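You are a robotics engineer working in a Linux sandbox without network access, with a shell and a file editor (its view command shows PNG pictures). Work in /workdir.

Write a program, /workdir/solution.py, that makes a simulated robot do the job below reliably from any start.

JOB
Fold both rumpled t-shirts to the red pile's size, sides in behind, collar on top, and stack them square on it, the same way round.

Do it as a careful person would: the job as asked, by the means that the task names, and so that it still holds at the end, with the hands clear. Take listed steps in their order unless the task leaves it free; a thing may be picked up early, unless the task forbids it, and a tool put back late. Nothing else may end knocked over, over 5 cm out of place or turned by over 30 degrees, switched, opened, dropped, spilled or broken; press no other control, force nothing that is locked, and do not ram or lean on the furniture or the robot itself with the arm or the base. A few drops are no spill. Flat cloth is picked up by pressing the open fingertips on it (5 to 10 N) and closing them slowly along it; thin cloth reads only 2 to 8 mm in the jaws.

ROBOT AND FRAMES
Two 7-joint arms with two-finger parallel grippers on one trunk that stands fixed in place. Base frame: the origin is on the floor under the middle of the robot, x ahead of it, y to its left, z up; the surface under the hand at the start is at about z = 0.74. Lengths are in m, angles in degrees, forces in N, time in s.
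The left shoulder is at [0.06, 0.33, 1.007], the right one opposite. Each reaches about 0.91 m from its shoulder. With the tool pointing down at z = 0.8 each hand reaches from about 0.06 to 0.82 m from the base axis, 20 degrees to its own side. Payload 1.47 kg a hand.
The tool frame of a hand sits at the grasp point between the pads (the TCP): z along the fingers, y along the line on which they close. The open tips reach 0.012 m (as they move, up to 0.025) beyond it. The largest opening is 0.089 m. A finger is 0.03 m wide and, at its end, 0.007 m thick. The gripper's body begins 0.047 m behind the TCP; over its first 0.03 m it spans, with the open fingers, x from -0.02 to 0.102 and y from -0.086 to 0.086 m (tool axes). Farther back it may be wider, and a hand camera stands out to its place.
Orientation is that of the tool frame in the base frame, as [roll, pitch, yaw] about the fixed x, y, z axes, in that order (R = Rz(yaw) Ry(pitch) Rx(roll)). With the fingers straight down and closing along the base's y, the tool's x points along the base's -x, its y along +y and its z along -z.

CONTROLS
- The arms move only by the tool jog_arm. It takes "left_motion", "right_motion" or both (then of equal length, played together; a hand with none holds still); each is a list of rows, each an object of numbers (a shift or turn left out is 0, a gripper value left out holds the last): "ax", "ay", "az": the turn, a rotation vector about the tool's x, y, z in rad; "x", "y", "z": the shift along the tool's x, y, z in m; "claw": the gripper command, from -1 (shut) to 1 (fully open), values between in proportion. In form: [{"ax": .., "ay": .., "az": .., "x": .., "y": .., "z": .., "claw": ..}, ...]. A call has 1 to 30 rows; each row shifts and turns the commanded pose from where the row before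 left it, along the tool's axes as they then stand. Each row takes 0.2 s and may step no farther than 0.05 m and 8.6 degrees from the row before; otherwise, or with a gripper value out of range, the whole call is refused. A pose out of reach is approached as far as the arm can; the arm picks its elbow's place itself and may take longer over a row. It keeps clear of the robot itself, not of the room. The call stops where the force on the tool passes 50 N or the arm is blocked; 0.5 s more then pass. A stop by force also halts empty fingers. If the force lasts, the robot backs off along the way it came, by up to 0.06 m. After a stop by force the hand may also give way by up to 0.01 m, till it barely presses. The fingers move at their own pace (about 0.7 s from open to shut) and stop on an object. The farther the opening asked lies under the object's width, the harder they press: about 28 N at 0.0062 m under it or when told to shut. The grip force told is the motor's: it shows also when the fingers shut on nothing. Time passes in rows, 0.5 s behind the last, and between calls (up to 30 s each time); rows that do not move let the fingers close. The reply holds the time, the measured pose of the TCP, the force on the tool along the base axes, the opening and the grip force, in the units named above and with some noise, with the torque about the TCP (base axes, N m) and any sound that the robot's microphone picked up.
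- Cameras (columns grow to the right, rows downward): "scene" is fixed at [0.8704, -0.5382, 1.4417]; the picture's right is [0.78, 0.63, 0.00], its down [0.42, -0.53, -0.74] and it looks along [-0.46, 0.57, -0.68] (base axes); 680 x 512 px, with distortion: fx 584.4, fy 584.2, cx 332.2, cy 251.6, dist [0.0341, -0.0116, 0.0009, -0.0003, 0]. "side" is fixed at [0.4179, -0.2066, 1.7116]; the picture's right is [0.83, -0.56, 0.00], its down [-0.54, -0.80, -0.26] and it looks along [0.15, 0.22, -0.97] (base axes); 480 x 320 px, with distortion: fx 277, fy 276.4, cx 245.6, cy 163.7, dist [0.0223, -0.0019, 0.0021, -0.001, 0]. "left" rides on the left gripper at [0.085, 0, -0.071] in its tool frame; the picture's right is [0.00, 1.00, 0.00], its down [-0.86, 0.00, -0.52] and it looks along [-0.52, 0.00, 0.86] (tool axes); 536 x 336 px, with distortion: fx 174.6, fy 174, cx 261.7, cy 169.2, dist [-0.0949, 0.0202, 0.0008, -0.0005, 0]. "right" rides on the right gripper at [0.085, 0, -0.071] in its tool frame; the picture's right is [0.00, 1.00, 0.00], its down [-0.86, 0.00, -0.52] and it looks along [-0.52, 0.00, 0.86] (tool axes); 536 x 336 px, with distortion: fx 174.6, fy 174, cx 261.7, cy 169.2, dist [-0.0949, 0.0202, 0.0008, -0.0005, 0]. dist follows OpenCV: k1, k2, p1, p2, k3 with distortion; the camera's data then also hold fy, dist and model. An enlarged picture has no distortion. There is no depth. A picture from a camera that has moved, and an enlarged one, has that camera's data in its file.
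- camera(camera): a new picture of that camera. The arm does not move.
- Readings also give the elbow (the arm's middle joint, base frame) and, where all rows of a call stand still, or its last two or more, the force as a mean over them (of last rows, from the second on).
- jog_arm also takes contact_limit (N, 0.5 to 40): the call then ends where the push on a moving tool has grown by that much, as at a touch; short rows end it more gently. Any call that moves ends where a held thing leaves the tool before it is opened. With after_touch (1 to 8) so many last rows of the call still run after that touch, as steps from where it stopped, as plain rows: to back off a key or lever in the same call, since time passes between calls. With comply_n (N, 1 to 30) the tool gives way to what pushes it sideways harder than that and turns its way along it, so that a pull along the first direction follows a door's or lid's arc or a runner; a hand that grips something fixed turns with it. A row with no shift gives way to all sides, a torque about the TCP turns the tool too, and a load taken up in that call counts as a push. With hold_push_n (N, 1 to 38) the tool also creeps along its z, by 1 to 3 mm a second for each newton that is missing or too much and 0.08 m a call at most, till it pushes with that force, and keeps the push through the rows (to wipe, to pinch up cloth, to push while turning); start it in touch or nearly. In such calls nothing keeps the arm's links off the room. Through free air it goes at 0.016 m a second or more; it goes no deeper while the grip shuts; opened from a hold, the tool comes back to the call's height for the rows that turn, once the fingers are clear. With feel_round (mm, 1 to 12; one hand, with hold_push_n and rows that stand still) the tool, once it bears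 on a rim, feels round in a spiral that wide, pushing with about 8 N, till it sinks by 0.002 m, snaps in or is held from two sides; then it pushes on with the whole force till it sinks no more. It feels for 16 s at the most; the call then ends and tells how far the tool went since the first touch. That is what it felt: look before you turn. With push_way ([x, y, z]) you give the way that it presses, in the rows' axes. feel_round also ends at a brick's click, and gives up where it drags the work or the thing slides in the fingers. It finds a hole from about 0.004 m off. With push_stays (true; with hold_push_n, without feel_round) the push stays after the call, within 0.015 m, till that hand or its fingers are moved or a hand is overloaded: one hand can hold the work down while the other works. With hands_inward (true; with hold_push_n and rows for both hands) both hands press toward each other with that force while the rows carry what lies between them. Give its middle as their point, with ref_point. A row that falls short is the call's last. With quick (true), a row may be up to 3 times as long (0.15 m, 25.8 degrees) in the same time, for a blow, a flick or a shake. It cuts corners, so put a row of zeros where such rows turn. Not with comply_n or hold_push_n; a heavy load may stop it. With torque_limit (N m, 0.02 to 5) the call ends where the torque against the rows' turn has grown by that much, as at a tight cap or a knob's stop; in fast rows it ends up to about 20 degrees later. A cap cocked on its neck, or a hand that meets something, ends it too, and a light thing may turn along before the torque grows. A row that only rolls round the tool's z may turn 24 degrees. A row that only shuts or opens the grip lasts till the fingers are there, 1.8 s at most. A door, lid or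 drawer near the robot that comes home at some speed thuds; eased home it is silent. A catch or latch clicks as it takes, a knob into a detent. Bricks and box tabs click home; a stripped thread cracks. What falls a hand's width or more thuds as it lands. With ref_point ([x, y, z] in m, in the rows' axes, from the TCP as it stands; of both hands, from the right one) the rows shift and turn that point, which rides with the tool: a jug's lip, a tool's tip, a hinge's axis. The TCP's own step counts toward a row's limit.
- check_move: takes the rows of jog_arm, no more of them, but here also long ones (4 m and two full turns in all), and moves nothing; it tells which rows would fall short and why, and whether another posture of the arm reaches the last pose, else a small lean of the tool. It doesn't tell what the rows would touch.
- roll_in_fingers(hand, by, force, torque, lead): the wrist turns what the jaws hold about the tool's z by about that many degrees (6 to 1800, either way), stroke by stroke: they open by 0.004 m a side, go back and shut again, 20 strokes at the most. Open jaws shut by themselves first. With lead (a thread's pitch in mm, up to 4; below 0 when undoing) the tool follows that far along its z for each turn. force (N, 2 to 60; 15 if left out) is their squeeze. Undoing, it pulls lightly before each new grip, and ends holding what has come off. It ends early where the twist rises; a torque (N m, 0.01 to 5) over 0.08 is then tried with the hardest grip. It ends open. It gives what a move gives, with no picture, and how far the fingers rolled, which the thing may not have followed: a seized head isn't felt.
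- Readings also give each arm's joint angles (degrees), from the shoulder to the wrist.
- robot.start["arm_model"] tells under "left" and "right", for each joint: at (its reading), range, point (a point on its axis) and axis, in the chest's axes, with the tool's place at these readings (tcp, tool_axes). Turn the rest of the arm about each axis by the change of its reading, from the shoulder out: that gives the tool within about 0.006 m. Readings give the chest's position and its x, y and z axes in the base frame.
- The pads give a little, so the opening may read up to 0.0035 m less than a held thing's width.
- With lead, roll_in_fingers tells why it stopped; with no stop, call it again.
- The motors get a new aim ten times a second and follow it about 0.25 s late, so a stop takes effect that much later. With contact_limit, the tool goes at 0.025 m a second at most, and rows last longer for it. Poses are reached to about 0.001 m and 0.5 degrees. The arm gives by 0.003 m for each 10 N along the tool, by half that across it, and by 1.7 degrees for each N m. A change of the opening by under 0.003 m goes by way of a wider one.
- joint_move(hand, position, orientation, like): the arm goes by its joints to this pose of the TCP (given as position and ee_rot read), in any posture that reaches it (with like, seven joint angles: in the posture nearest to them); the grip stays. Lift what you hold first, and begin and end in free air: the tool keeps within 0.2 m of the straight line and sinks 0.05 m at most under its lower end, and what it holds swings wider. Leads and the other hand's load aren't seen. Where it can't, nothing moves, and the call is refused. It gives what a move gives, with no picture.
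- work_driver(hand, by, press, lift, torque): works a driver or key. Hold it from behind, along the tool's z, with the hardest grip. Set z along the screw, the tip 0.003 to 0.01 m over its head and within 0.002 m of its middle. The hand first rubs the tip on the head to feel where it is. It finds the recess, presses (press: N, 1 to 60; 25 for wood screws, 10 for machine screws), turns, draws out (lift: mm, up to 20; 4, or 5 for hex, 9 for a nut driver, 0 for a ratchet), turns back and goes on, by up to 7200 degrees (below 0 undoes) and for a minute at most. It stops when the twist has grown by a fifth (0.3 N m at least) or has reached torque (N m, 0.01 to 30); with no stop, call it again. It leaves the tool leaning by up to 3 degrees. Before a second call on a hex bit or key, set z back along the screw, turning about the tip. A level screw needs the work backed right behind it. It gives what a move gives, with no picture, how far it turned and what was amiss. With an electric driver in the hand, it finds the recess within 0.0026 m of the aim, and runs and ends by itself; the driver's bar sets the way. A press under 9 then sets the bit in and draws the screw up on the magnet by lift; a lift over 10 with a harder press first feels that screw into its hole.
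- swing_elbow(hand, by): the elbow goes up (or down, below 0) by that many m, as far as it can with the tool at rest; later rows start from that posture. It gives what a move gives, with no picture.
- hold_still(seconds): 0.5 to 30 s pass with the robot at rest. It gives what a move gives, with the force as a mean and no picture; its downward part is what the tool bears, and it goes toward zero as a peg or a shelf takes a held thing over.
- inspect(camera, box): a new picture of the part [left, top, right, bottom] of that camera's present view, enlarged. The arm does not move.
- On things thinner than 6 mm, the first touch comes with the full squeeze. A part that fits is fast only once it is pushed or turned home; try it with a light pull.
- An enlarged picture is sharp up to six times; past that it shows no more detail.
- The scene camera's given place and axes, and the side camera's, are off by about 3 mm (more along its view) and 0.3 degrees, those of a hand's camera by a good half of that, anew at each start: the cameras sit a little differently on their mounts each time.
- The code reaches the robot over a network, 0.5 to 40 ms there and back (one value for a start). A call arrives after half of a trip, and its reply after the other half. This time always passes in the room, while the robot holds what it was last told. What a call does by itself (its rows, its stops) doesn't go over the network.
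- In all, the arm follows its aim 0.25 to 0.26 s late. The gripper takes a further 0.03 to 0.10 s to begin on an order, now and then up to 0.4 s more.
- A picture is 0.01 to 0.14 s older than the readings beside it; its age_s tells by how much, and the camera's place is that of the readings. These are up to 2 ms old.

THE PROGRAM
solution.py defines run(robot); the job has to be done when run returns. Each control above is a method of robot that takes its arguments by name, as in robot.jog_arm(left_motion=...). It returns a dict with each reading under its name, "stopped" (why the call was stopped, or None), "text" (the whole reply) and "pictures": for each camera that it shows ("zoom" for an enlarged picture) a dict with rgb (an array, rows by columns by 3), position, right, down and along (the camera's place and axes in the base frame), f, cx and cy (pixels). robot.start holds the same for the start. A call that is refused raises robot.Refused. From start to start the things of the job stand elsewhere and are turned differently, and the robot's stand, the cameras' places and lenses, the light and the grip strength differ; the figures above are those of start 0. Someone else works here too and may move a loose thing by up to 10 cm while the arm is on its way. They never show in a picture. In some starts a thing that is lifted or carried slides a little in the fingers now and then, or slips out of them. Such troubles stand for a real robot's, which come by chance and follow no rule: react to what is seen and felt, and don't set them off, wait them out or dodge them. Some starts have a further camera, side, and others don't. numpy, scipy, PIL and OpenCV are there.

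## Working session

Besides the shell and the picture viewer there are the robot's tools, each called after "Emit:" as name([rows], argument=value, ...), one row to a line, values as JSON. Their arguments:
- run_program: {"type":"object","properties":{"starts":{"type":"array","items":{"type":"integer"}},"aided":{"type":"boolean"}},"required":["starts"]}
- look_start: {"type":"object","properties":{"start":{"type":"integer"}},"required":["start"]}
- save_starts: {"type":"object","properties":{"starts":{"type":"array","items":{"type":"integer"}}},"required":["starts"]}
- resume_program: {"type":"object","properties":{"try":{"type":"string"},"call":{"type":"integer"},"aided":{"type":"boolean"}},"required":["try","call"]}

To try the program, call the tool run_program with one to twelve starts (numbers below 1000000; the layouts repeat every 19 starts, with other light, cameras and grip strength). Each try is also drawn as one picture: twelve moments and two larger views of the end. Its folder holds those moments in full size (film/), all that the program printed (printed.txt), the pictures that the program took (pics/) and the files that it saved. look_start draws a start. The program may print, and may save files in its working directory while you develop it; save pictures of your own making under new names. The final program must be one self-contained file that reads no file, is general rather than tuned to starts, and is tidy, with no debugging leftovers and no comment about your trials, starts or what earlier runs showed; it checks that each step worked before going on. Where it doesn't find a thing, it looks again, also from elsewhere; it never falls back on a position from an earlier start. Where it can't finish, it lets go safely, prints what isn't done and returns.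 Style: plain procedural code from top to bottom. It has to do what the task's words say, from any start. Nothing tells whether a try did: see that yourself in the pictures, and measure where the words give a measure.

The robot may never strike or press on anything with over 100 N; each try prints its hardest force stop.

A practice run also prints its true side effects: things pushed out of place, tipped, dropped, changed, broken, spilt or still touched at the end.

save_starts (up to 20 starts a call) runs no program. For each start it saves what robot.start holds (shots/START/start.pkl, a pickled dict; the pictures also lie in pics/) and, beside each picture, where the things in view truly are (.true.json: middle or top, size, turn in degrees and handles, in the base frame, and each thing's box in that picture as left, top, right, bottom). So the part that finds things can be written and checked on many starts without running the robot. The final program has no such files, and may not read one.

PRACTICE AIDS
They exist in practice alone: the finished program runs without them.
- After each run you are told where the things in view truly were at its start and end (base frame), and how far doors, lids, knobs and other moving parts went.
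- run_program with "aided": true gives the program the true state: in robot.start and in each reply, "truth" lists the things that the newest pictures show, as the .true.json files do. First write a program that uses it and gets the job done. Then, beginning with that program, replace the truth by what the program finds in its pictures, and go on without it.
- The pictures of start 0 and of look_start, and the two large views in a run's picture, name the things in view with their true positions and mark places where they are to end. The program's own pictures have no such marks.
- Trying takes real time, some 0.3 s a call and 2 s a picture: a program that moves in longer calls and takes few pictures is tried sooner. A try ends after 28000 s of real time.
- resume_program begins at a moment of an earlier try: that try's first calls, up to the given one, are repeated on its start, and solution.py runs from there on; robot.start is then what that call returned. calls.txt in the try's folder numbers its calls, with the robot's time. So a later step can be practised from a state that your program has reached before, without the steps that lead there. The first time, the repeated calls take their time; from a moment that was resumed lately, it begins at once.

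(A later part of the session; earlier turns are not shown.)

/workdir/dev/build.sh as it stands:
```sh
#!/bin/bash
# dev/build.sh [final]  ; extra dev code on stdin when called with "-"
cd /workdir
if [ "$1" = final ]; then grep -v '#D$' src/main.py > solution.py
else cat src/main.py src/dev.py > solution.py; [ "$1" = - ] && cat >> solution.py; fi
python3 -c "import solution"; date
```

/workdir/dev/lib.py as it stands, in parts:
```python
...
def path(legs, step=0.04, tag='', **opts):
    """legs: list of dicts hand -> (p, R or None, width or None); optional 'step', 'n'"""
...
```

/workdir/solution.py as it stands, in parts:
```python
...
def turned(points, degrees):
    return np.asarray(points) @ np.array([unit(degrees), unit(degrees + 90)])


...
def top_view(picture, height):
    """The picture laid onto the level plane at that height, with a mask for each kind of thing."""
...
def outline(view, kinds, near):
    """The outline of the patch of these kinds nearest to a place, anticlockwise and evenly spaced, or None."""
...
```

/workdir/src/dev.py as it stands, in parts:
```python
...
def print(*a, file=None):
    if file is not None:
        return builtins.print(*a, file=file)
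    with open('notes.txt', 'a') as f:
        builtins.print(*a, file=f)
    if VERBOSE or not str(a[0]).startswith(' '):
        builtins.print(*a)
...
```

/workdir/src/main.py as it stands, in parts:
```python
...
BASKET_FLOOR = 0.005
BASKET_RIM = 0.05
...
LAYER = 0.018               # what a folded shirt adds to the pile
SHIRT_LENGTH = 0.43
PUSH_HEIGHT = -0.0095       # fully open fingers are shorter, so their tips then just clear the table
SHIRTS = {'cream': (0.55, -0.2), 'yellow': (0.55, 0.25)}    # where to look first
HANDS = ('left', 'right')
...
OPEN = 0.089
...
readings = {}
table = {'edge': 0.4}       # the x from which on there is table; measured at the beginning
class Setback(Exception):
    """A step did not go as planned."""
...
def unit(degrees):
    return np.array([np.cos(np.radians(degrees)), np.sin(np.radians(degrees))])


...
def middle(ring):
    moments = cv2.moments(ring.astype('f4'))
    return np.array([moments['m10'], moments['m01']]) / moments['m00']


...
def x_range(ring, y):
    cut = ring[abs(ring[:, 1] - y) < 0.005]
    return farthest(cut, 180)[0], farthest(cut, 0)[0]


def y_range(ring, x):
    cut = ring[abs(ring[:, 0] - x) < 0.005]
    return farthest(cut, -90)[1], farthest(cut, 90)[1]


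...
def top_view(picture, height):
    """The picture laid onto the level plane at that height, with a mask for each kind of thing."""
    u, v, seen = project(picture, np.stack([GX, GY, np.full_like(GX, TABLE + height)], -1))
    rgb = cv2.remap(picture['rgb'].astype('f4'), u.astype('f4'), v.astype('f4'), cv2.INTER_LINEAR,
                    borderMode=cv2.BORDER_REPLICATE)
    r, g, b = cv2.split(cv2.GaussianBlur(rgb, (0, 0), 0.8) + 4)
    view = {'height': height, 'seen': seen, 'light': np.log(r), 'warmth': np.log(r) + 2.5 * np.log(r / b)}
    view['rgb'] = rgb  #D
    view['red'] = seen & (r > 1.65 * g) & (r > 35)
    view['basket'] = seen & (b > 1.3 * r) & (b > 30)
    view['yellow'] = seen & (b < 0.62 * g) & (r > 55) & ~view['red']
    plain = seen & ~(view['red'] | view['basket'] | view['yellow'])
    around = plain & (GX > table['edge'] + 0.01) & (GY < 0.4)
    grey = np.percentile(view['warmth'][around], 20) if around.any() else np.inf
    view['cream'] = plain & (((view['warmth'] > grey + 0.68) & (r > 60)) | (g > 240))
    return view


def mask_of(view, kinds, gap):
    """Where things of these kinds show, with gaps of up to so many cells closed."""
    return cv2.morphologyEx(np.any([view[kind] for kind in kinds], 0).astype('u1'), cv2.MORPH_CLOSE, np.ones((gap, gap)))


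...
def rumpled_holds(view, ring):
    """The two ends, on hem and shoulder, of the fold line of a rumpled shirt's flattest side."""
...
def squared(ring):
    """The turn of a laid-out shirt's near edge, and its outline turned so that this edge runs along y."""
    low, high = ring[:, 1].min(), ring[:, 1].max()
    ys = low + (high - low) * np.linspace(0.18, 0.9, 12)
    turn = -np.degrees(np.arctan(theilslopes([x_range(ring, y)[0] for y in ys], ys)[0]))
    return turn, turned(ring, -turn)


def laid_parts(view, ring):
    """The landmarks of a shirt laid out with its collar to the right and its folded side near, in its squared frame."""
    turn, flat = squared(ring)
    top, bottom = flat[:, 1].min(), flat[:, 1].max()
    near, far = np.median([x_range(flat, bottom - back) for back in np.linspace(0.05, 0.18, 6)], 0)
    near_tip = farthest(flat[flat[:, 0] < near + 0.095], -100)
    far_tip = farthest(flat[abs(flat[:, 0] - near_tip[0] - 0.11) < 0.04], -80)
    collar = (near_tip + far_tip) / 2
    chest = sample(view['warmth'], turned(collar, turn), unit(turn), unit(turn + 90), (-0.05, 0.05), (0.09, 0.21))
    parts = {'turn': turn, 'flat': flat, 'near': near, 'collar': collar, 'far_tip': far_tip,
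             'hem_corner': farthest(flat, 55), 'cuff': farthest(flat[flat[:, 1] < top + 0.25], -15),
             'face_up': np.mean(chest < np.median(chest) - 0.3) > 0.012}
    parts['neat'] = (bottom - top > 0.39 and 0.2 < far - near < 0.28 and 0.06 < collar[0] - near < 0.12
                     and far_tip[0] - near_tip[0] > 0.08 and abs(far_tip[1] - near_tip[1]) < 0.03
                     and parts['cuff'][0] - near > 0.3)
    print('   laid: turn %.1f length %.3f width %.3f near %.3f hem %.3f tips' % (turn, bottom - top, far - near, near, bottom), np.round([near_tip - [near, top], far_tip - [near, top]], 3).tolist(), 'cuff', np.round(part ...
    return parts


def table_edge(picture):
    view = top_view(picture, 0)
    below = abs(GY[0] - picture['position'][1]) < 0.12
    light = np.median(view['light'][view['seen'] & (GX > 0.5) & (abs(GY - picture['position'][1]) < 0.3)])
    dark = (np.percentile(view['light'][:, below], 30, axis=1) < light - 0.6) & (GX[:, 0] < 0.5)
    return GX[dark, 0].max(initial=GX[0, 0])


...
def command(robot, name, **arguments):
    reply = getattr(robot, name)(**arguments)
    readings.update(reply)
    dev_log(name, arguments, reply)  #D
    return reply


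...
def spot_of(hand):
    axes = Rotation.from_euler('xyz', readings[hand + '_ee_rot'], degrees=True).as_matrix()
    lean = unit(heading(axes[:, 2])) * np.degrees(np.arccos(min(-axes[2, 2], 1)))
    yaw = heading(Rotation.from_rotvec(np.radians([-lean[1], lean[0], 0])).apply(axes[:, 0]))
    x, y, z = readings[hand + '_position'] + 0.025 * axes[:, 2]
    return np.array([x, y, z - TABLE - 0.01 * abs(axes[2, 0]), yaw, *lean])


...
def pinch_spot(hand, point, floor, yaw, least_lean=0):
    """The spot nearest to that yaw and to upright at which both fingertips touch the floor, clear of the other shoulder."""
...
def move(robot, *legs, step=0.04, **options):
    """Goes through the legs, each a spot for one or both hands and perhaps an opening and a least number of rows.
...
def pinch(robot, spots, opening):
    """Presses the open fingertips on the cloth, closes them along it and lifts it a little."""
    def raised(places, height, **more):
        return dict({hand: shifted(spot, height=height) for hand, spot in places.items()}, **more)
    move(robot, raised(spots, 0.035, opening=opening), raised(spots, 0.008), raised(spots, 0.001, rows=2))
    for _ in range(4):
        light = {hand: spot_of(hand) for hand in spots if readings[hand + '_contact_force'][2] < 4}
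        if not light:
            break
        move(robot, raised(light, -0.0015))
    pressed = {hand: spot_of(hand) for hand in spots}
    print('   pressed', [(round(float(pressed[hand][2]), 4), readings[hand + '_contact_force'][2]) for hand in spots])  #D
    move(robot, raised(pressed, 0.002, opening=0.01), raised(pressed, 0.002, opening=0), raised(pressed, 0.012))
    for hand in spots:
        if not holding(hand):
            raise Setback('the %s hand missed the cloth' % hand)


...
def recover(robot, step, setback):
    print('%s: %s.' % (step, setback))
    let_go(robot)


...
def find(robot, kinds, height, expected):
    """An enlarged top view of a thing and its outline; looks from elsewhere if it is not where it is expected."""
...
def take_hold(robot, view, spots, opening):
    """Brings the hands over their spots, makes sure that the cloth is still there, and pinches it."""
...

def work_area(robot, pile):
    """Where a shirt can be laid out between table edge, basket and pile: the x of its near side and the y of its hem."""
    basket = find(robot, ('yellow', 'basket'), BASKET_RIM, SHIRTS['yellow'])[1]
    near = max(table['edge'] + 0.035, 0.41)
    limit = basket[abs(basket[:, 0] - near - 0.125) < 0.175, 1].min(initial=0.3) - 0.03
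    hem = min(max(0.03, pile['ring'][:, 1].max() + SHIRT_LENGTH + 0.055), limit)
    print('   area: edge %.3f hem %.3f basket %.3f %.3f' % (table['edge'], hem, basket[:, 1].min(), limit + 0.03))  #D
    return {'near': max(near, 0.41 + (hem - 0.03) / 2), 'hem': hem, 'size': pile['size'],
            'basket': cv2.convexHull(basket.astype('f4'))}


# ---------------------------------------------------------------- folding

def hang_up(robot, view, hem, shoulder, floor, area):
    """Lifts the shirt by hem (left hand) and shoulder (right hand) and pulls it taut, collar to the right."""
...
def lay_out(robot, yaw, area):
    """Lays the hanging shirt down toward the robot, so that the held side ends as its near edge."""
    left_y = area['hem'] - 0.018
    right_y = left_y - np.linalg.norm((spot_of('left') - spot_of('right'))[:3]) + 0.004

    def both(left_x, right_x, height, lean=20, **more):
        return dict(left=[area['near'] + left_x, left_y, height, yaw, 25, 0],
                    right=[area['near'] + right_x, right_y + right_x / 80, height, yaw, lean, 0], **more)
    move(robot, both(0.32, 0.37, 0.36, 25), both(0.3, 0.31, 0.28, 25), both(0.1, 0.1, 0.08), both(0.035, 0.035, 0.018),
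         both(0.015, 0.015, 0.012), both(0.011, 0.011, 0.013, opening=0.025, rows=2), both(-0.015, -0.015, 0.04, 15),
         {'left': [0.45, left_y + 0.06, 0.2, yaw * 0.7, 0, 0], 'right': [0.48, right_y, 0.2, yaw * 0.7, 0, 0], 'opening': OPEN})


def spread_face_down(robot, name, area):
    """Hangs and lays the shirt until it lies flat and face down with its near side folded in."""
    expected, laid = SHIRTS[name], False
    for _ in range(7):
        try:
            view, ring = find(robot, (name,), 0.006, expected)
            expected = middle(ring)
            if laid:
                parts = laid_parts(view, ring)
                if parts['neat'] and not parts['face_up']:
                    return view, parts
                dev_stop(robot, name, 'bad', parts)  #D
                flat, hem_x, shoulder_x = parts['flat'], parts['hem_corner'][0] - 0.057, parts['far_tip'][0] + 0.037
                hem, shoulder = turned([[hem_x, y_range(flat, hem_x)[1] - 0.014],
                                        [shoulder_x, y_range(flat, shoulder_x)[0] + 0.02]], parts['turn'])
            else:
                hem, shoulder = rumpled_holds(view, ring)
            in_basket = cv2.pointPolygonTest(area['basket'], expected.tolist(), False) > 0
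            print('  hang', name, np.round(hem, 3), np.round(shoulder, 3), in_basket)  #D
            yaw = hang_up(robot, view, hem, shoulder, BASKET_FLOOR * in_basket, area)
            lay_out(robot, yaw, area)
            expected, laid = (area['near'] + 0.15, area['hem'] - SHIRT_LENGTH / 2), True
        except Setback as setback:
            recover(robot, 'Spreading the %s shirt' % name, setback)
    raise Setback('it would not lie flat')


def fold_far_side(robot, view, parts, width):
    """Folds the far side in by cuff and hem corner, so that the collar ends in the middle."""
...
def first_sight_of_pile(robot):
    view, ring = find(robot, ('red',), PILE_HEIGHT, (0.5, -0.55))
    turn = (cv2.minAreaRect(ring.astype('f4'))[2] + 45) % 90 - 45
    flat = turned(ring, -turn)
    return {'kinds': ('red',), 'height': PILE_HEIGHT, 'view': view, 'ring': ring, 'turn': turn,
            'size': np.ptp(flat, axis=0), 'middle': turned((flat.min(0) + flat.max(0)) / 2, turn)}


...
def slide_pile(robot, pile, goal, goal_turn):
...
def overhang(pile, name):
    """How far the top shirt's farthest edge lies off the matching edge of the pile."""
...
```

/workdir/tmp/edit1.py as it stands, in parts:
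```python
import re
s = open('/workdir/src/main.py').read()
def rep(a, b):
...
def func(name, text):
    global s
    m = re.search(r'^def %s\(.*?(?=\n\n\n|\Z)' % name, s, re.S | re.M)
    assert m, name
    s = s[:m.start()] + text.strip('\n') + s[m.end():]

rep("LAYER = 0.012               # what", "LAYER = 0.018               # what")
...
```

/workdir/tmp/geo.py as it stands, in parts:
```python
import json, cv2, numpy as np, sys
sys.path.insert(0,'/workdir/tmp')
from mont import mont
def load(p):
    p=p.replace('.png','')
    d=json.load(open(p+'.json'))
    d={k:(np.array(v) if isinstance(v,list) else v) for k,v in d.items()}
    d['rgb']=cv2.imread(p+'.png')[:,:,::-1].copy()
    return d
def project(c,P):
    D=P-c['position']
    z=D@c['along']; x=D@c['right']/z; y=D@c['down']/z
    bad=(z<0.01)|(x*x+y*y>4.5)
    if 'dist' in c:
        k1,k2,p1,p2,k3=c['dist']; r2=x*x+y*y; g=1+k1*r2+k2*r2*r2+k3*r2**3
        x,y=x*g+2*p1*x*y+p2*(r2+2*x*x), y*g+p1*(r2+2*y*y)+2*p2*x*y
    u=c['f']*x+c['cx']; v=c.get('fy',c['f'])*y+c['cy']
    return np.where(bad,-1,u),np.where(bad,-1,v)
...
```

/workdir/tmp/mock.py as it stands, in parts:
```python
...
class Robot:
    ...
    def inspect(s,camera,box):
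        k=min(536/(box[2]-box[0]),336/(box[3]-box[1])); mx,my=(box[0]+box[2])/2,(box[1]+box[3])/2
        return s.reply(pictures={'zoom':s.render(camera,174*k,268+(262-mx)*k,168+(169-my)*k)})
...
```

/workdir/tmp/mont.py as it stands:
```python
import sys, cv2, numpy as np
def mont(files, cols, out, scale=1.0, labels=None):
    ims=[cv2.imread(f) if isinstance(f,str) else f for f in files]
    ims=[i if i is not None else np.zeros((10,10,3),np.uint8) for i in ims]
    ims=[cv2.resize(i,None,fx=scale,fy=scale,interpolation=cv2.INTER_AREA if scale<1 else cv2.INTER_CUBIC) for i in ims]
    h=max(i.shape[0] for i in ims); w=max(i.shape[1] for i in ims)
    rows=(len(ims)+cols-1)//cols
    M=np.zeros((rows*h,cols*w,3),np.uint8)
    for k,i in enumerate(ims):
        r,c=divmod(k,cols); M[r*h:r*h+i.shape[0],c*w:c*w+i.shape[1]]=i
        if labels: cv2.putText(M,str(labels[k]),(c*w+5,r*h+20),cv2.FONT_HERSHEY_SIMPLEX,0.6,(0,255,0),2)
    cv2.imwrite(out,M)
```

```bash
cd /workdir && cat > tmp/t9.py <<'EOF'
import sys,glob,json; sys.path.insert(0,'/workdir/tmp'); sys.path.insert(0,'/workdir')
from geo import *
import solution as S
T={}
for k in range(19):
    for f in glob.glob('/workdir/shots/%d/pics/*.true.json'%k):
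        for t in json.load(open(f))['things']:
            if 'basket' in t['name']: T[k]=t
for r in sorted(glob.glob('runs/01[125]_start*'))+sorted(glob.glob('runs/026_*')):
    k=int(r.split('start')[1])%19; t=T[k]
    fs=[f for f in sorted(glob.glob(r+'/pics/*left.png')) if not f.endswith('000_left.png') and load(f)['position'][2]>1.2]
    p=load(fs[0]); v=S.top_view(p,0.05); r_,g,b=cv2.split(cv2.GaussianBlur(v['rgb'],(0,0),0.8)+4); out=[]
    for ratio,lo,gap in ((1.3,30,1),(1.3,30,15),(1.2,16,1),(1.2,16,15),(1.15,12,15)):
        v['basket']=cv2.morphologyEx((v['seen']&(b>ratio*r_)&(b>lo)).astype('u1'),cv2.MORPH_CLOSE,np.ones((gap,gap)))>0
        ring=S.outline(v,('yellow','basket'),t['centre'][:2])
        if ring is None: out.append('none'); continue
        fl=S.turned(ring-t['centre'][:2],-(t['yaw']+90)); out.append(' '.join('%3d'%e for e in np.round(1e3*(np.r_[-fl.min(0),fl.max(0)]-[.195,.165,.195,.165]))))
    print(r[5:].replace('_start',':').ljust(8),' | '.join(out))
EOF
python3 tmp/t9.py
```

```text
011:0    -16 -21 -51  -9 | -16 -21 -51  -9 | -16 -21 -51  -9 |   0  -3   1   8 |   1  -3   2   9
011:1    -25 -12 -37 -18 | -25 -12 -37 -18 | -25 -12 -37 -18 | -25 -12 -37 -18 | -25 -12 -37 -18
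011:10   -25 -14 -34 -14 | -25 -14 -34 -14 | -25 -14 -34 -14 | -25 -14 -34 -14 |   6  -1   6   7
011:11    -3   4   4   0 |  -3   4   4   0 |   0   6   6   3 |   0   6   6   3 |   2   7   7   4
011:2    -23 -15 -38 -12 | -23 -15 -38 -12 | -23 -15 -38 -12 |  -1  -2   4   6 |   1  -1   5   8
011:3    -17 -14 -43 -15 | -17 -14 -43 -15 | -17 -14 -43 -15 | -17 -14 -43 -15 |   5   1   3   6
011:4    -21 -13 -40 -13 | -21 -13 -40 -13 | -21 -13 -40 -13 | -21 -13 -40 -13 | -21 -13 -40 -13
011:5    -20 -18 -44 -13 | -20 -18 -44 -13 |   0  -2   4   6 |   0  -2   4   6 |   1  -1   5   7
011:6    -27 -19 -35 -11 | -27 -19 -35 -11 | -27 -19 -35 -11 | -27 -19 -35 -11 | -27 -19 -35 -11
011:7    -23 -15 -37 -11 | -23 -15 -37 -11 |  -4   1  10   8 |  -4   1  10   8 |  -3   1  11  10
011:8    -24 -13 -36 -16 | -24 -13 -36 -16 |   0   1   5   4 |   0   1   5   4 |   1   2   6   5
011:9    -25 -12 -33 -19 | -25 -12 -33 -19 | -25 -12 -33 -19 | -25 -12 -33 -19 |  11   0   5   6
012:12   -15 -14 -43 -11 | -15 -14 -43 -11 | -15 -14 -43 -11 | -15 -14 -43 -11 |   0  -3   8  11
012:13   -20 -18 -38  -7 | -20 -18 -38  -7 | -20 -18 -38  -7 | -20 -18 -38  -7 | -20 -18 -38  -7
012:14   -20 -15 -40 -10 | -20 -15 -40 -10 | -20 -15 -40 -10 |  -4  -2   6   5 |  -3   0   7   7
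012:15   -24 -16 -38 -11 | -24 -16 -38 -11 |  -1  -1   3   7 |  -1  -1   3   7 |   0   0   4   8
012:16   -21 -12 -35 -19 | -21 -12 -35 -19 | -21 -12 -35 -19 | -21 -12 -35 -19 | -21 -12 -35 -19
012:17   -28 -16 -35 -14 | -28 -16 -35 -14 | -28 -16 -35 -14 | -28 -16 -35 -14 | -28 -16 -35 -14
012:18   -25 -17 -34 -13 | -25 -17 -34 -13 | -25 -17 -34 -13 | -25 -17 -34 -13 | -25 -17 -34 -13
012:19   -14 -19 -48  -7 | -14 -19 -48  -7 | -14 -19 -48  -7 |   1   0   5   9 |   2   0   6  11
012:38   -19 -19 -45  -9 | -19 -19 -45  -9 | -19 -19 -45  -9 |  -3   0   7   6 |  -2   1   8   8
012:57   -17 -16 -47  -9 | -17 -16 -47  -9 | -17 -16 -47  -9 | -17 -16 -47  -9 | -17 -16 -47  -9
015:20   -23  -8 -36 -16 | -23  -8 -36 -16 | -23  -8 -36 -16 | -23  -8 -36 -16 | -23  -8 -36 -16
015:232  -15 -13 -46 -13 | -15 -13 -46 -13 |   4   0   1   5 |   4   0   1   5 |   5   1   1   6
015:28   -28 -13 -32 -15 | -28  -2   6   5 |   7   0   8   7 |   7   0   8   7 |   7   1   9   8
015:31   -15 -15 -47 -14 | -15 -15 -47 -14 | -15 -15 -47 -14 | -15 -15 -47 -14 | -15 -15 -47 -14
015:32     0  -1   5   8 |   0  -1   5   8 |   4   1   6  10 |   4   1   6  10 |   5   1   7  11
015:36   -29 -16 -33 -14 |  -5  -2   8   5 |  -2   1  10   7 |  -2   1  10   7 |  -1   2  11   8
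015:37    -1   0  11   4 |  -1   0  11   4 |   3   2  12   6 |   3   2  12   6 |   3   3  13   7
015:76   -14 -19 -51 -10 | -14 -19 -51 -10 | -14 -19 -51 -10 |   2   0   2   7 |   3   0   3   8
026:247  -17 -18 -48 -10 | -17 -18 -48 -10 | -17 -18 -48 -10 |  -3   1   6   5 |  -1   1   7   6
026:248  -28  -9 -33 -19 | -28  -9 -33 -19 | -28  -9 -33 -19 | -28  -9 -33 -19 | -28  -9 -33 -19
026:249  -22 -12 -36 -12 |   0   0   7  10 |   3   2   9  12 |   3   2   9  12 |   5   3  10  13
026:251  -19 -12 -44 -16 | -19 -12 -44 -16 | -19 -12 -44 -16 | -19 -12 -44 -16 |  -2   3   2   2
026:253  -24 -17 -33  -8 | -24 -17 -33  -8 | -24 -17 -33  -8 | -24 -17 -33  -8 | -24 -17 -33  -8
026:256  -30 -11 -31 -19 | -30   1   8   2 |   5   3   9   4 |   5   3   9   4 |   6   4  10   5
026:257  -27 -17 -32 -13 | -27 -17 -32 -13 |   3  -2   8   8 |   3  -2   8   8 |   5  -1   9   9
026:258  -15 -14 -48 -13 | -15 -14 -48 -13 | -15 -14 -48 -13 | -15 -14 -48 -13 |  -2   1   6   6
026:259  -15 -14 -46 -14 | -15 -14 -46 -14 | -15 -14 -46 -14 | -15 -14 -46 -14 | -15 -14 -46 -14
026:260   -2  -3   8   8 |  -2  -3   8   8 |   1   0  10  10 |   1   0  10  10 |   3   1  11  11
026:264  -26 -18 -33 -11 | -26 -18 -33 -11 |   0  -2   7   9 |   0  -2   7  10 |   1  -1   9  10
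026:265  -25 -16 -33 -13 | -25 -16 -33 -13 |   7   1   9   6 |   7   1   9   6 |   7   2  10   7
```

```bash
cd /workdir && python3 - <<'EOF'
s=open('tmp/t9.py').read()
s=s.replace("for ratio,lo,gap in ((1.3,30,1),(1.3,30,15),(1.2,16,1),(1.2,16,15),(1.15,12,15)):","cool=np.log(b/r_); ref=np.median(cool[v['seen']&~(v['red']|v['yellow'])&(S.GX>0.41)&(S.GY<0.4)&(b<1.3*r_)]); out.append('%.2f'%ref)\n    for ratio,lo,gap in ((0.4,20,1),(0.3,20,1),(0.22,20,1),(0.3,20,11)):")
s=s.replace("(b>ratio*r_)","(cool>ref+ratio)")
open('tmp/t9.py','w').write(s)
EOF
python3 tmp/t9.py | awk 'NR%2==0'
```

```text
011:1    -0.02 | -25 -12 -37 -18 | -25 -12 -37 -18 | -25 -12 -37 -18 | -25 -12 -37 -18
011:11   -0.06 | -16  -9 -48 -18 |  -2   6   5   1 |   1   7   6   4 |  -2   6   5   1
011:3    -0.12 | -17 -14 -43 -15 | -17 -14 -43 -15 |   7   3   3   7 | -17 -14 -43 -15
011:5    -0.10 | -20 -18 -44 -13 |  -1  -3   3   6 |   2  -1   5   8 |  -1  -3   3   6
011:7    -0.09 | -23 -15 -37 -11 |  -5   0  10   7 |  -2   1  12  10 |  -5   0  10   8
011:9    -0.16 | -25 -12 -33 -19 | -25 -12 -33 -19 |  11   2   6   8 |  11   0   5   6
012:13   -0.13 | -20 -18 -38  -7 | -20 -18 -38  -7 | -20 -18 -38  -7 | -20 -18 -38  -7
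012:15   -0.12 | -24 -16 -38 -11 |  -1  -1   3   7 |   2   1   5   9 |  -1  -1   3   7
012:17   -0.05 | -28 -16 -35 -14 | -28 -16 -35 -14 | -28 -16 -35 -14 | -28 -16 -35 -14
012:19   -0.11 | -14 -19 -48  -7 | -14 -19 -48  -7 |   3   1   6  11 | -14 -19 -48  -7
012:57   -0.16 | -17 -16 -47  -9 | -17 -16 -47  -9 |   0   1   7   8 | -17 -16 -47  -9
015:232  -0.11 | -15 -13 -46 -13 |   4   0   1   5 |   6   2   2   7 |   4   0   1   5
015:31   -0.18 | -15 -15 -47 -14 | -15 -15 -47 -14 |   1  -1   6   8 | -15 -15 -47 -14
015:36   -0.04 | -29 -16 -33 -14 | -29 -16 -33 -14 |  -2   1  10   7 | -29 -16 -33 -14
015:76   -0.09 | -14 -19 -51 -10 | -14 -19 -51 -10 |   3   0   3   8 |   0  -2   1   5
026:248  -0.10 | -28  -9 -33 -19 | -28  -9 -33 -19 |   2   3  12   7 | -28  -9 -33 -19
026:251  -0.14 | -19 -12 -44 -16 | -19 -12 -44 -16 |   0   4   4   3 | -19 -12 -44 -16
026:256  -0.05 | -30 -11 -31 -19 | -30 -11 -31 -19 |   4   4  10   4 | -30   2   8   2
026:258  -0.16 | -15 -14 -48 -13 | -15 -14 -48 -13 |   1   3   7   8 | -15 -14 -48 -13
026:260  -0.04 | -23 -18 -38 -10 |  -2  -3   8   8 |   1   0  10  10 |  -2  -3   8   8
026:265  -0.09 | -25 -16 -33 -13 |   6   0   8   5 |   7   2  10   7 |   6   0   8   5
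```

```bash
cd /workdir && python3 - <<'EOF'
s=open('tmp/t9.py').read()
s=s.replace("((0.4,20,1),(0.3,20,1),(0.22,20,1),(0.3,20,11))","((1.3,20,21),(1.2,16,21),(1.2,16,31))").replace("(cool>ref+ratio)","(b>ratio*r_)").replace("(b>lo)).astype","(b>lo)|v['yellow']).astype")
open('tmp/t9.py','w').write(s)
EOF
python3 tmp/t9.py
```

```text
011:0    -0.10 |  -2  -6  -2   4 |   0  -3   1   8 |   0  -3   1   8
011:1    -0.02 |   7   3   8   5 |   8   5  10   8 |   8   5  10   8
011:10   -0.14 |   3  -6   2   3 |   6  -3   5   5 |   6  -3   5   5
011:11   -0.06 |  -3   4   4   0 |   0   6   6   3 |   0   6   6   3
011:2    -0.14 |  -4  -5   2   4 |  -1  -2   4   6 |  -1  -2   4   6
011:3    -0.12 |   1  -3   0   3 |   4   0   2   5 |   4   0   2   5
011:4    -0.15 |  -4  -4   3   2 |  -2  -1   5   5 |  -2  -1   5   5
011:5    -0.10 |  -3  -5   2   5 |   0  -2   4   6 |   0  -2   4   6
011:6    -0.08 |  -5  -3   4   4 |  -1   0   7   7 |  -1   0   7   7
011:7    -0.09 |  -6  -2   8   6 |  -4   1  10   8 |  -4   1  10   8
011:8    -0.10 |  -3  -2   2   1 |   0   1   5   4 |   0   1   5   4
011:9    -0.16 |  10  -5   1   2 |  11  -1   3   5 |  11  -1   3   5
012:12   -0.16 |  -4  -7   4   7 |  -2  -4   8  10 |  -2  -4   8  10
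012:13   -0.13 |  -3  -6   4   6 |   1  -3   6   8 |   1  -3   6   8
012:14   -0.16 |  -7  -4   3   2 |  -4  -2   6   5 |  -4  -2   6   5
012:15   -0.12 |  -4  -4   0   4 |  -1  -1   3   7 |  -1  -1   3   7
012:16   -0.23 |  -8  -7   1   2 |  -5  -4   4   4 |  -5  -4   4   4
012:17   -0.05 |  -4  -2   6   4 |  -1   1   9   7 |  -1   1   9   7
012:18   -0.02 |  10  -1   9   6 |  11   2  11   8 |  11   2  11   8
012:19   -0.11 |  -2  -3   3   6 |   1   0   5   9 |   1   0   5   9
012:38   -0.11 |  -6  -2   4   4 |  -3   0   7   6 |  -3   0   7   6
012:57   -0.16 |  -6  -3   1   2 |  -3  -2   4   5 |  -3  -2   4   5
015:20   -0.29 | -23  -7  -3  -3 |  -8  -4   2   0 |  -8  -4   2   0
015:232  -0.11 |   1  -2  -2   2 |   4   0   1   5 |   4   0   1   5
015:28   -0.08 |   6  -2   6   5 |   7   0   8   7 |   7   0   8   7
015:31   -0.18 |  -4  -8   0   3 |  -2  -5   3   5 |  -2  -5   3   5
015:32   -0.01 |   0  -1   5   8 |   4   1   6  10 |   4   1   6  10
015:36   -0.04 |  -5  -2   8   5 |  -2   1  10   7 |  -2   1  10   7
015:37   -0.02 |   2   0  11   4 |   3   2  12   6 |   3   2  12   6
015:76   -0.09 |  -1  -2   0   4 |   2   0   2   7 |   2   0   2   7
026:247  -0.11 |  -6  -1   4   2 |  -3   1   6   5 |  -3   1   6   5
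026:248  -0.10 |  -1   0   8   3 |   1   2  10   5 |   1   2  10   5
026:249  -0.04 |   0   0   8  10 |   3   2   9  12 |   3   2   9  12
026:251  -0.14 |  -6  -1  -1  -3 |  -3   2   2   0 |  -3   2   2   0
026:253  -0.14 |  -6  -2   4   3 |  -3   0   7   6 |  -3   0   7   6
026:256  -0.05 |   4   1   8   2 |   5   3   9   4 |   5   3   9   4
026:257  -0.10 |   3  -5   5   5 |   3  -2   8   8 |   3  -2   8   8
026:258  -0.16 |  -6  -2   3   2 |  -3   0   5   4 |  -3   0   5   4
026:259  -0.22 |  -5  -7   0   3 |  -3  -5   3   5 |  -3  -5   3   5
026:260  -0.04 |  -2  -3   8   8 |   1   0  10  10 |   1   0  10  10
026:264  -0.08 |  -3  -7   5   7 |   0  -2   7  10 |   0  -2   7  10
026:265  -0.09 |   5  -2   7   3 |   7   1   9   6 |   7   1   9   6
```

```bash
cd /workdir && cp src/main.py src/main_v2.py && cat > tmp/ed.py <<'EOF'
import re
P='/workdir/src/main.py'
s = open(P).read()
def rep(a, b):
    global s
    assert s.count(a) == 1, (s.count(a), a)
    s = s.replace(a, b)
def func(name, text):
    global s
    m = re.search(r'^def %s\(.*?(?=\n\n\n|\Z)' % name, s, re.S | re.M)
    assert m, name
    s = s[:m.start()] + text.strip('\n') + s[m.end():]
    if not s.endswith('\n'): s += '\n'
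def save(): open(P,'w').write(s)
EOF
cat > tmp/edit2.py <<'EOF'
exec(open('/workdir/tmp/ed.py').read())
rep("SHIRT_LENGTH = 0.43\n", "SHIRT_LENGTH = 0.455\nHELD_LENGTH = 0.398         # between the hands, when they hold a shirt taut by hem and shoulder\n")
rep("""    view['basket'] = seen & (b > 1.3 * r) & (b > 30)
    view['yellow'] = seen & (b < 0.62 * g) & (r > 55) & ~view['red']
    plain = seen & ~(view['red'] | view['basket'] | view['yellow'])
""", """    view['blue'] = seen & (b > 1.2 * r) & (b > 16)
    view['yellow'] = seen & (b < 0.62 * g) & (r > 55) & ~view['red']
    view['basket'] = mask_of(view, ('blue', 'yellow'), 21)
    plain = seen & ~(view['red'] | view['blue'] | view['yellow'])
""")
rep("""    parts['neat'] = (bottom - top > 0.39 and 0.2 < far - near < 0.28 and 0.06 < collar[0] - near < 0.12
                     and far_tip[0] - near_tip[0] > 0.08 and abs(far_tip[1] - near_tip[1]) < 0.03
                     and parts['cuff'][0] - near > 0.3)
""", """    corner = parts['hem_corner']
    hem_slant, side_slant = y_range(flat, corner[0] - 0.06)[1] - corner[1], x_range(flat, corner[1] - 0.06)[1] - corner[0]
    parts['far_side_flat'] = abs(hem_slant) < 0.013 and abs(side_slant) < 0.016 and parts['cuff'][0] - far > 0.05
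    parts['neat'] = (parts['far_side_flat'] and bottom - top > 0.42 and 0.235 < far - near < 0.28
                     and 0.06 < collar[0] - near < 0.12 and far_tip[0] - near_tip[0] > 0.08
                     and abs(far_tip[1] - near_tip[1]) < 0.03)
    print('   far side: slants %.3f %.3f cuff %.3f' % (hem_slant, side_slant, parts['cuff'][0] - far), parts['far_side_flat'])  #D
""")
rep("""def table_edge(picture):""", '''def laid_holds(parts, far_side):
    """The two ends, on hem and shoulder, of the fold line on the far or the near side of a laid-out shirt."""
    hem_x, shoulder_x = (parts['hem_corner'][0] - 0.057, parts['far_tip'][0] + 0.037) if far_side else [parts['near'] + 0.012] * 2
    return turned([[hem_x, y_range(parts['flat'], hem_x + 0.005)[1] - 0.014],
                   [shoulder_x, y_range(parts['flat'], shoulder_x)[0] + 0.02]], parts['turn'])


def table_edge(picture):''')
rep("y_range(parts['flat'], hem_x + 0.005)", "y_range(parts['flat'], hem_x)")
rep("""    move(robot, raised(pressed, 0.002, opening=0.01), raised(pressed, 0.002, opening=0), raised(pressed, 0.012))
""", """    move(robot, raised(pressed, 0.002, opening=0))
    for _ in range(3):
        if all(readings[hand + '_width'] < 0.007 for hand in spots):
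            break
        command(robot, 'hold_still', seconds=0.5)
    move(robot, raised(pressed, 0.012))
    print('   widths', [readings[hand + '_width'] for hand in spots])  #D
""")
func('work_area', '''
def work_area(robot, pile):
    """Where a shirt can be laid out between table edge, basket and pile: the x of its near side and the y of its hem."""
    basket = find(robot, ('basket',), BASKET_RIM, SHIRTS['yellow'])[1]
    near = max(table['edge'] + 0.035, 0.41)
    left_limit = basket[abs(basket[:, 0] - near - 0.13) < 0.15, 1].min(initial=0.3)
    right_limit = pile['ring'][:, 1].max() + SHIRT_LENGTH
    hem = min(max(0.03, right_limit + 0.04), left_limit - np.clip(0.42 * (left_limit - right_limit), 0.015, 0.03))
    print('   area: edge %.3f hem %.3f between %.3f %.3f' % (table['edge'], hem, right_limit, left_limit))  #D
    return {'near': max(near, 0.41 + (hem - 0.03) / 2), 'hem': hem, 'spare': max(hem - right_limit - 0.012, 0),
            'size': pile['size'], 'basket': cv2.convexHull(basket.astype('f4'))}
''')
rep("""    left_y = area['hem'] - 0.018
    right_y = left_y - np.linalg.norm((spot_of('left') - spot_of('right'))[:3]) + 0.004
""", """    span = np.linalg.norm((spot_of('left') - spot_of('right'))[:3])
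    loose = max(HELD_LENGTH - span, 0)      # cloth that sticks out beyond the hands, to be kept off the basket
    left_y = area['hem'] - 0.018 - loose - min(1.5 * loose, area['spare'])
    right_y = left_y - span + 0.004
""")
func('spread_face_down', '''
def spread_face_down(robot, name, area):
    """Hangs and lays the shirt until it lies flat and face down with its near side folded in.

    Hung by the fold line of its far side it turns over; hung by its near edge it only falls flat anew.
    """
    expected, laid, far_side = SHIRTS[name], False, True
    for _ in range(10):
        try:
            view, ring = find(robot, (name,), 0.006, expected)
            expected = middle(ring)
            if laid:
                parts = laid_parts(view, ring)
                if parts['neat'] and not parts['face_up']:
                    return view, parts
                far_side = parts['far_side_flat'] or not far_side
                hem, shoulder = laid_holds(parts, far_side)
            else:
                hem, shoulder = rumpled_holds(view, ring)
            in_basket = cv2.pointPolygonTest(area['basket'], expected.tolist(), False) > 0
            print('  hang', name, np.round(hem, 3), np.round(shoulder, 3), in_basket)  #D
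            yaw = hang_up(robot, view, hem, shoulder, BASKET_FLOOR * in_basket, area)
            lay_out(robot, yaw, area)
            expected, laid = (area['near'] + 0.15, area['hem'] - SHIRT_LENGTH / 2), True
        except Setback as setback:
            recover(robot, 'Spreading the %s shirt' % name, setback)
    raise Setback('it would not lie flat')
''')
save()
EOF
python3 tmp/edit2.py && cat > dev/e_carry.py <<'EOF'

VERBOSE = True
def run(robot):
    readings.update(robot.start); table['edge'] = 0.195
    pile = first_sight_of_pile(robot); name = 'cream'
    view, ring = find(robot, (name,), 0.012, (0.5, -0.05))
    slide_pile(robot, pile, np.array([pile['middle'][0], ring[:, 1].min() - 0.13]), 0)
    turn, flat = squared(ring)
    near, far = x_range(flat, flat[:, 1].max() - 0.05)
    left = np.array([near + 0.02, y_range(flat, near + 0.02)[1] - 0.014])
    right = np.array([far - 0.02, y_range(flat, far - 0.02)[1] - 0.014])
    take_hold(robot, view, {'left': pinch_spot('left', turned(left, turn), 0.002, turn, 24) + [0, 0, 0, 0, 0, -5],
                            'right': pinch_spot('right', turned(right, turn), 0.002, turn) + [0, 0, 0, 0, 0, -5]}, 0.05)
    length = (left[1] + right[1]) / 2 - flat[:, 1].min()
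    left, right = (spot_of(hand)[:2] for hand in HANDS)
    held, half = (left + right) / 2, np.linalg.norm(right - left) / 2

    def both(point, height, yaw, left_lean, right_lean, **more):
        return dict(left=[*point - half * unit(yaw), height, yaw, *left_lean],
                    right=[*point + half * unit(yaw), height, yaw, *right_lean], **more)
    away, yaw, top = unit(pile['turn']), pile['turn'] - 90, pile['height']
    end = pile['middle'] + away * (length - 0.014) / 2
    move(robot, both(held + [0, -0.04], 0.1, turn, (22, -12), (0, -5)),
         both(held + [-0.01, -0.13], 0.2, -20, (18, -18), (0, 0)),
         both(held + [-0.05, -0.2], top + length + 0.03, -55, (8, -22), (0, 3)),
         both(end - away * length, top + length + 0.02, yaw, (0, -22), (0, 3)))
    robot.inspect(camera='scene', box=[0, 150, 450, 512])
    move(robot, both(end - away * length * 0.97, top + length - 0.03, yaw, (-5, -22), (-5, 3)),
         both(end - away * length * 0.4, top + length * 0.48, yaw, (-10, -25), (-15, 3)),
         both(end, top + 0.018, yaw, (-10, -28), (-18, 3)),
         both(end + away * 0.006, top + 0.019, yaw, (-10, -28), (-18, 3), opening=0.035, rows=2),
         both(end + away * 0.025, top + 0.06, yaw, (-5, -28), (-15, 3)),
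         {'left': [0.45, end[1] + 0.3, 0.25, -60, 0, 0], 'right': [0.52, end[1] - 0.09, 0.25, -60, 0, 0], 'opening': OPEN})
    pile.update(kinds=pile['kinds'] + (name,), height=pile['height'] + LAYER)
    pile['view'], pile['ring'] = find(robot, pile['kinds'], pile['height'], pile['middle'])
    overhang(pile, name)
EOF
dev/build.sh - < dev/e_carry.py; cat > tmp/t10.py <<'EOF'
import sys,glob; sys.path.insert(0,'/workdir/tmp'); sys.path.insert(0,'/workdir')
from geo import *
import solution as S, builtins
buf=[]; S.print=lambda *a,**k: buf.append(' '.join(map(str,a)))
for pat in sys.argv[1:]:
  for r in sorted(glob.glob('/workdir/runs/'+pat)):
    for f in sorted(glob.glob(r+'/pics/*zoom.png')):
        v=S.top_view(load(f),0.006)
        for n in ('cream','yellow'):
            ring=S.outline(v,(n,),(0.55,-0.2))
            if ring is None: continue
            sz=np.ptp(ring,axis=0)
            if sz[1]>0.41 and 0.26<sz[0]<0.42 and ring[:,0].min()>0.38 and S.middle(ring)[1]<0 and int(f[-12:-9])>25:
                buf.clear()
                try: p=S.laid_parts(v,ring)
                except S.Setback as e: print(f,e); continue
                print(r[-9:].split('start')[-1],f[-12:-9],n[0],buf[0][19:],'L %.3f W %.3f'%(np.ptp(p['flat'][:,1]),float(buf[1].split('width')[1].split()[0])),'up' if p['face_up'] else 'dn',p['neat'])
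EOF
python3 tmp/t10.py '026_*' '015_*' | column -c 200
```

```text
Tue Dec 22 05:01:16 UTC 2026bash: column: command not found
Exception ignored on flushing sys.stdout:
BrokenPipeError: [Errno 32] Broken pipe
```

Emit:
resume_program(try="026_start249", call=81)

```text
start 249: the program crashed; ended at 188 s after 30 calls; force stops 0; side effects: sample pile was pushed out of place; sample cream is still touched; picture: runs/027_start249/film.png
truly, at the start (base frame, m): yellow t-shirt middle [0.46, 0.326, 0.753]; cream t-shirt middle [0.408, -0.21, 0.751]; sample basket middle [0.48, 0.341, 0.765], turned -101.0 degrees
truly, at the end (base frame, m): yellow t-shirt middle [0.46, 0.326, 0.753]; cream t-shirt middle [0.324, -0.339, 0.89]; folded red t-shirt middle [0.414, -0.296, 0.771], turned -86.0 degrees; folded red t-shirt middle [0.416, -0.299, 0.75], turned -89.0 degrees
   drift right [ 0.419 -0.628] [ 0.    -0.003] match 0.99
   pile [ 0.416 -0.296] 4.9 expected [ 0.419 -0.301]
   drift right [0.587 0.016] [-0.003  0.   ] match 0.99
   pressed [(0.0022, 7.9), (0.0025, 5.9)]
   widths [0.0017, 0.0066]
   ! stopped in row 18 (left hand): the held thing left the tool; the commanded pose is now the measured one
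Traceback (most recent call last):
  File "solution.py", line 849, in run
    move(robot, both(held + [0, -0.04], 0.1, turn, (22, -12), (0, -5)),
    ~~~~^^^^^^^^^^^^^^^^^^^^^^^^^^^^^^^^^^^^^^^^^^^^^^^^^^^^^^^^^^^^^^^
  File "solution.py", line 353, in move
    raise Setback(reply['stopped'])
<run_path>.Setback: stopped in row 18 (left hand): the held thing left the tool; the commanded pose is now the measured one
```

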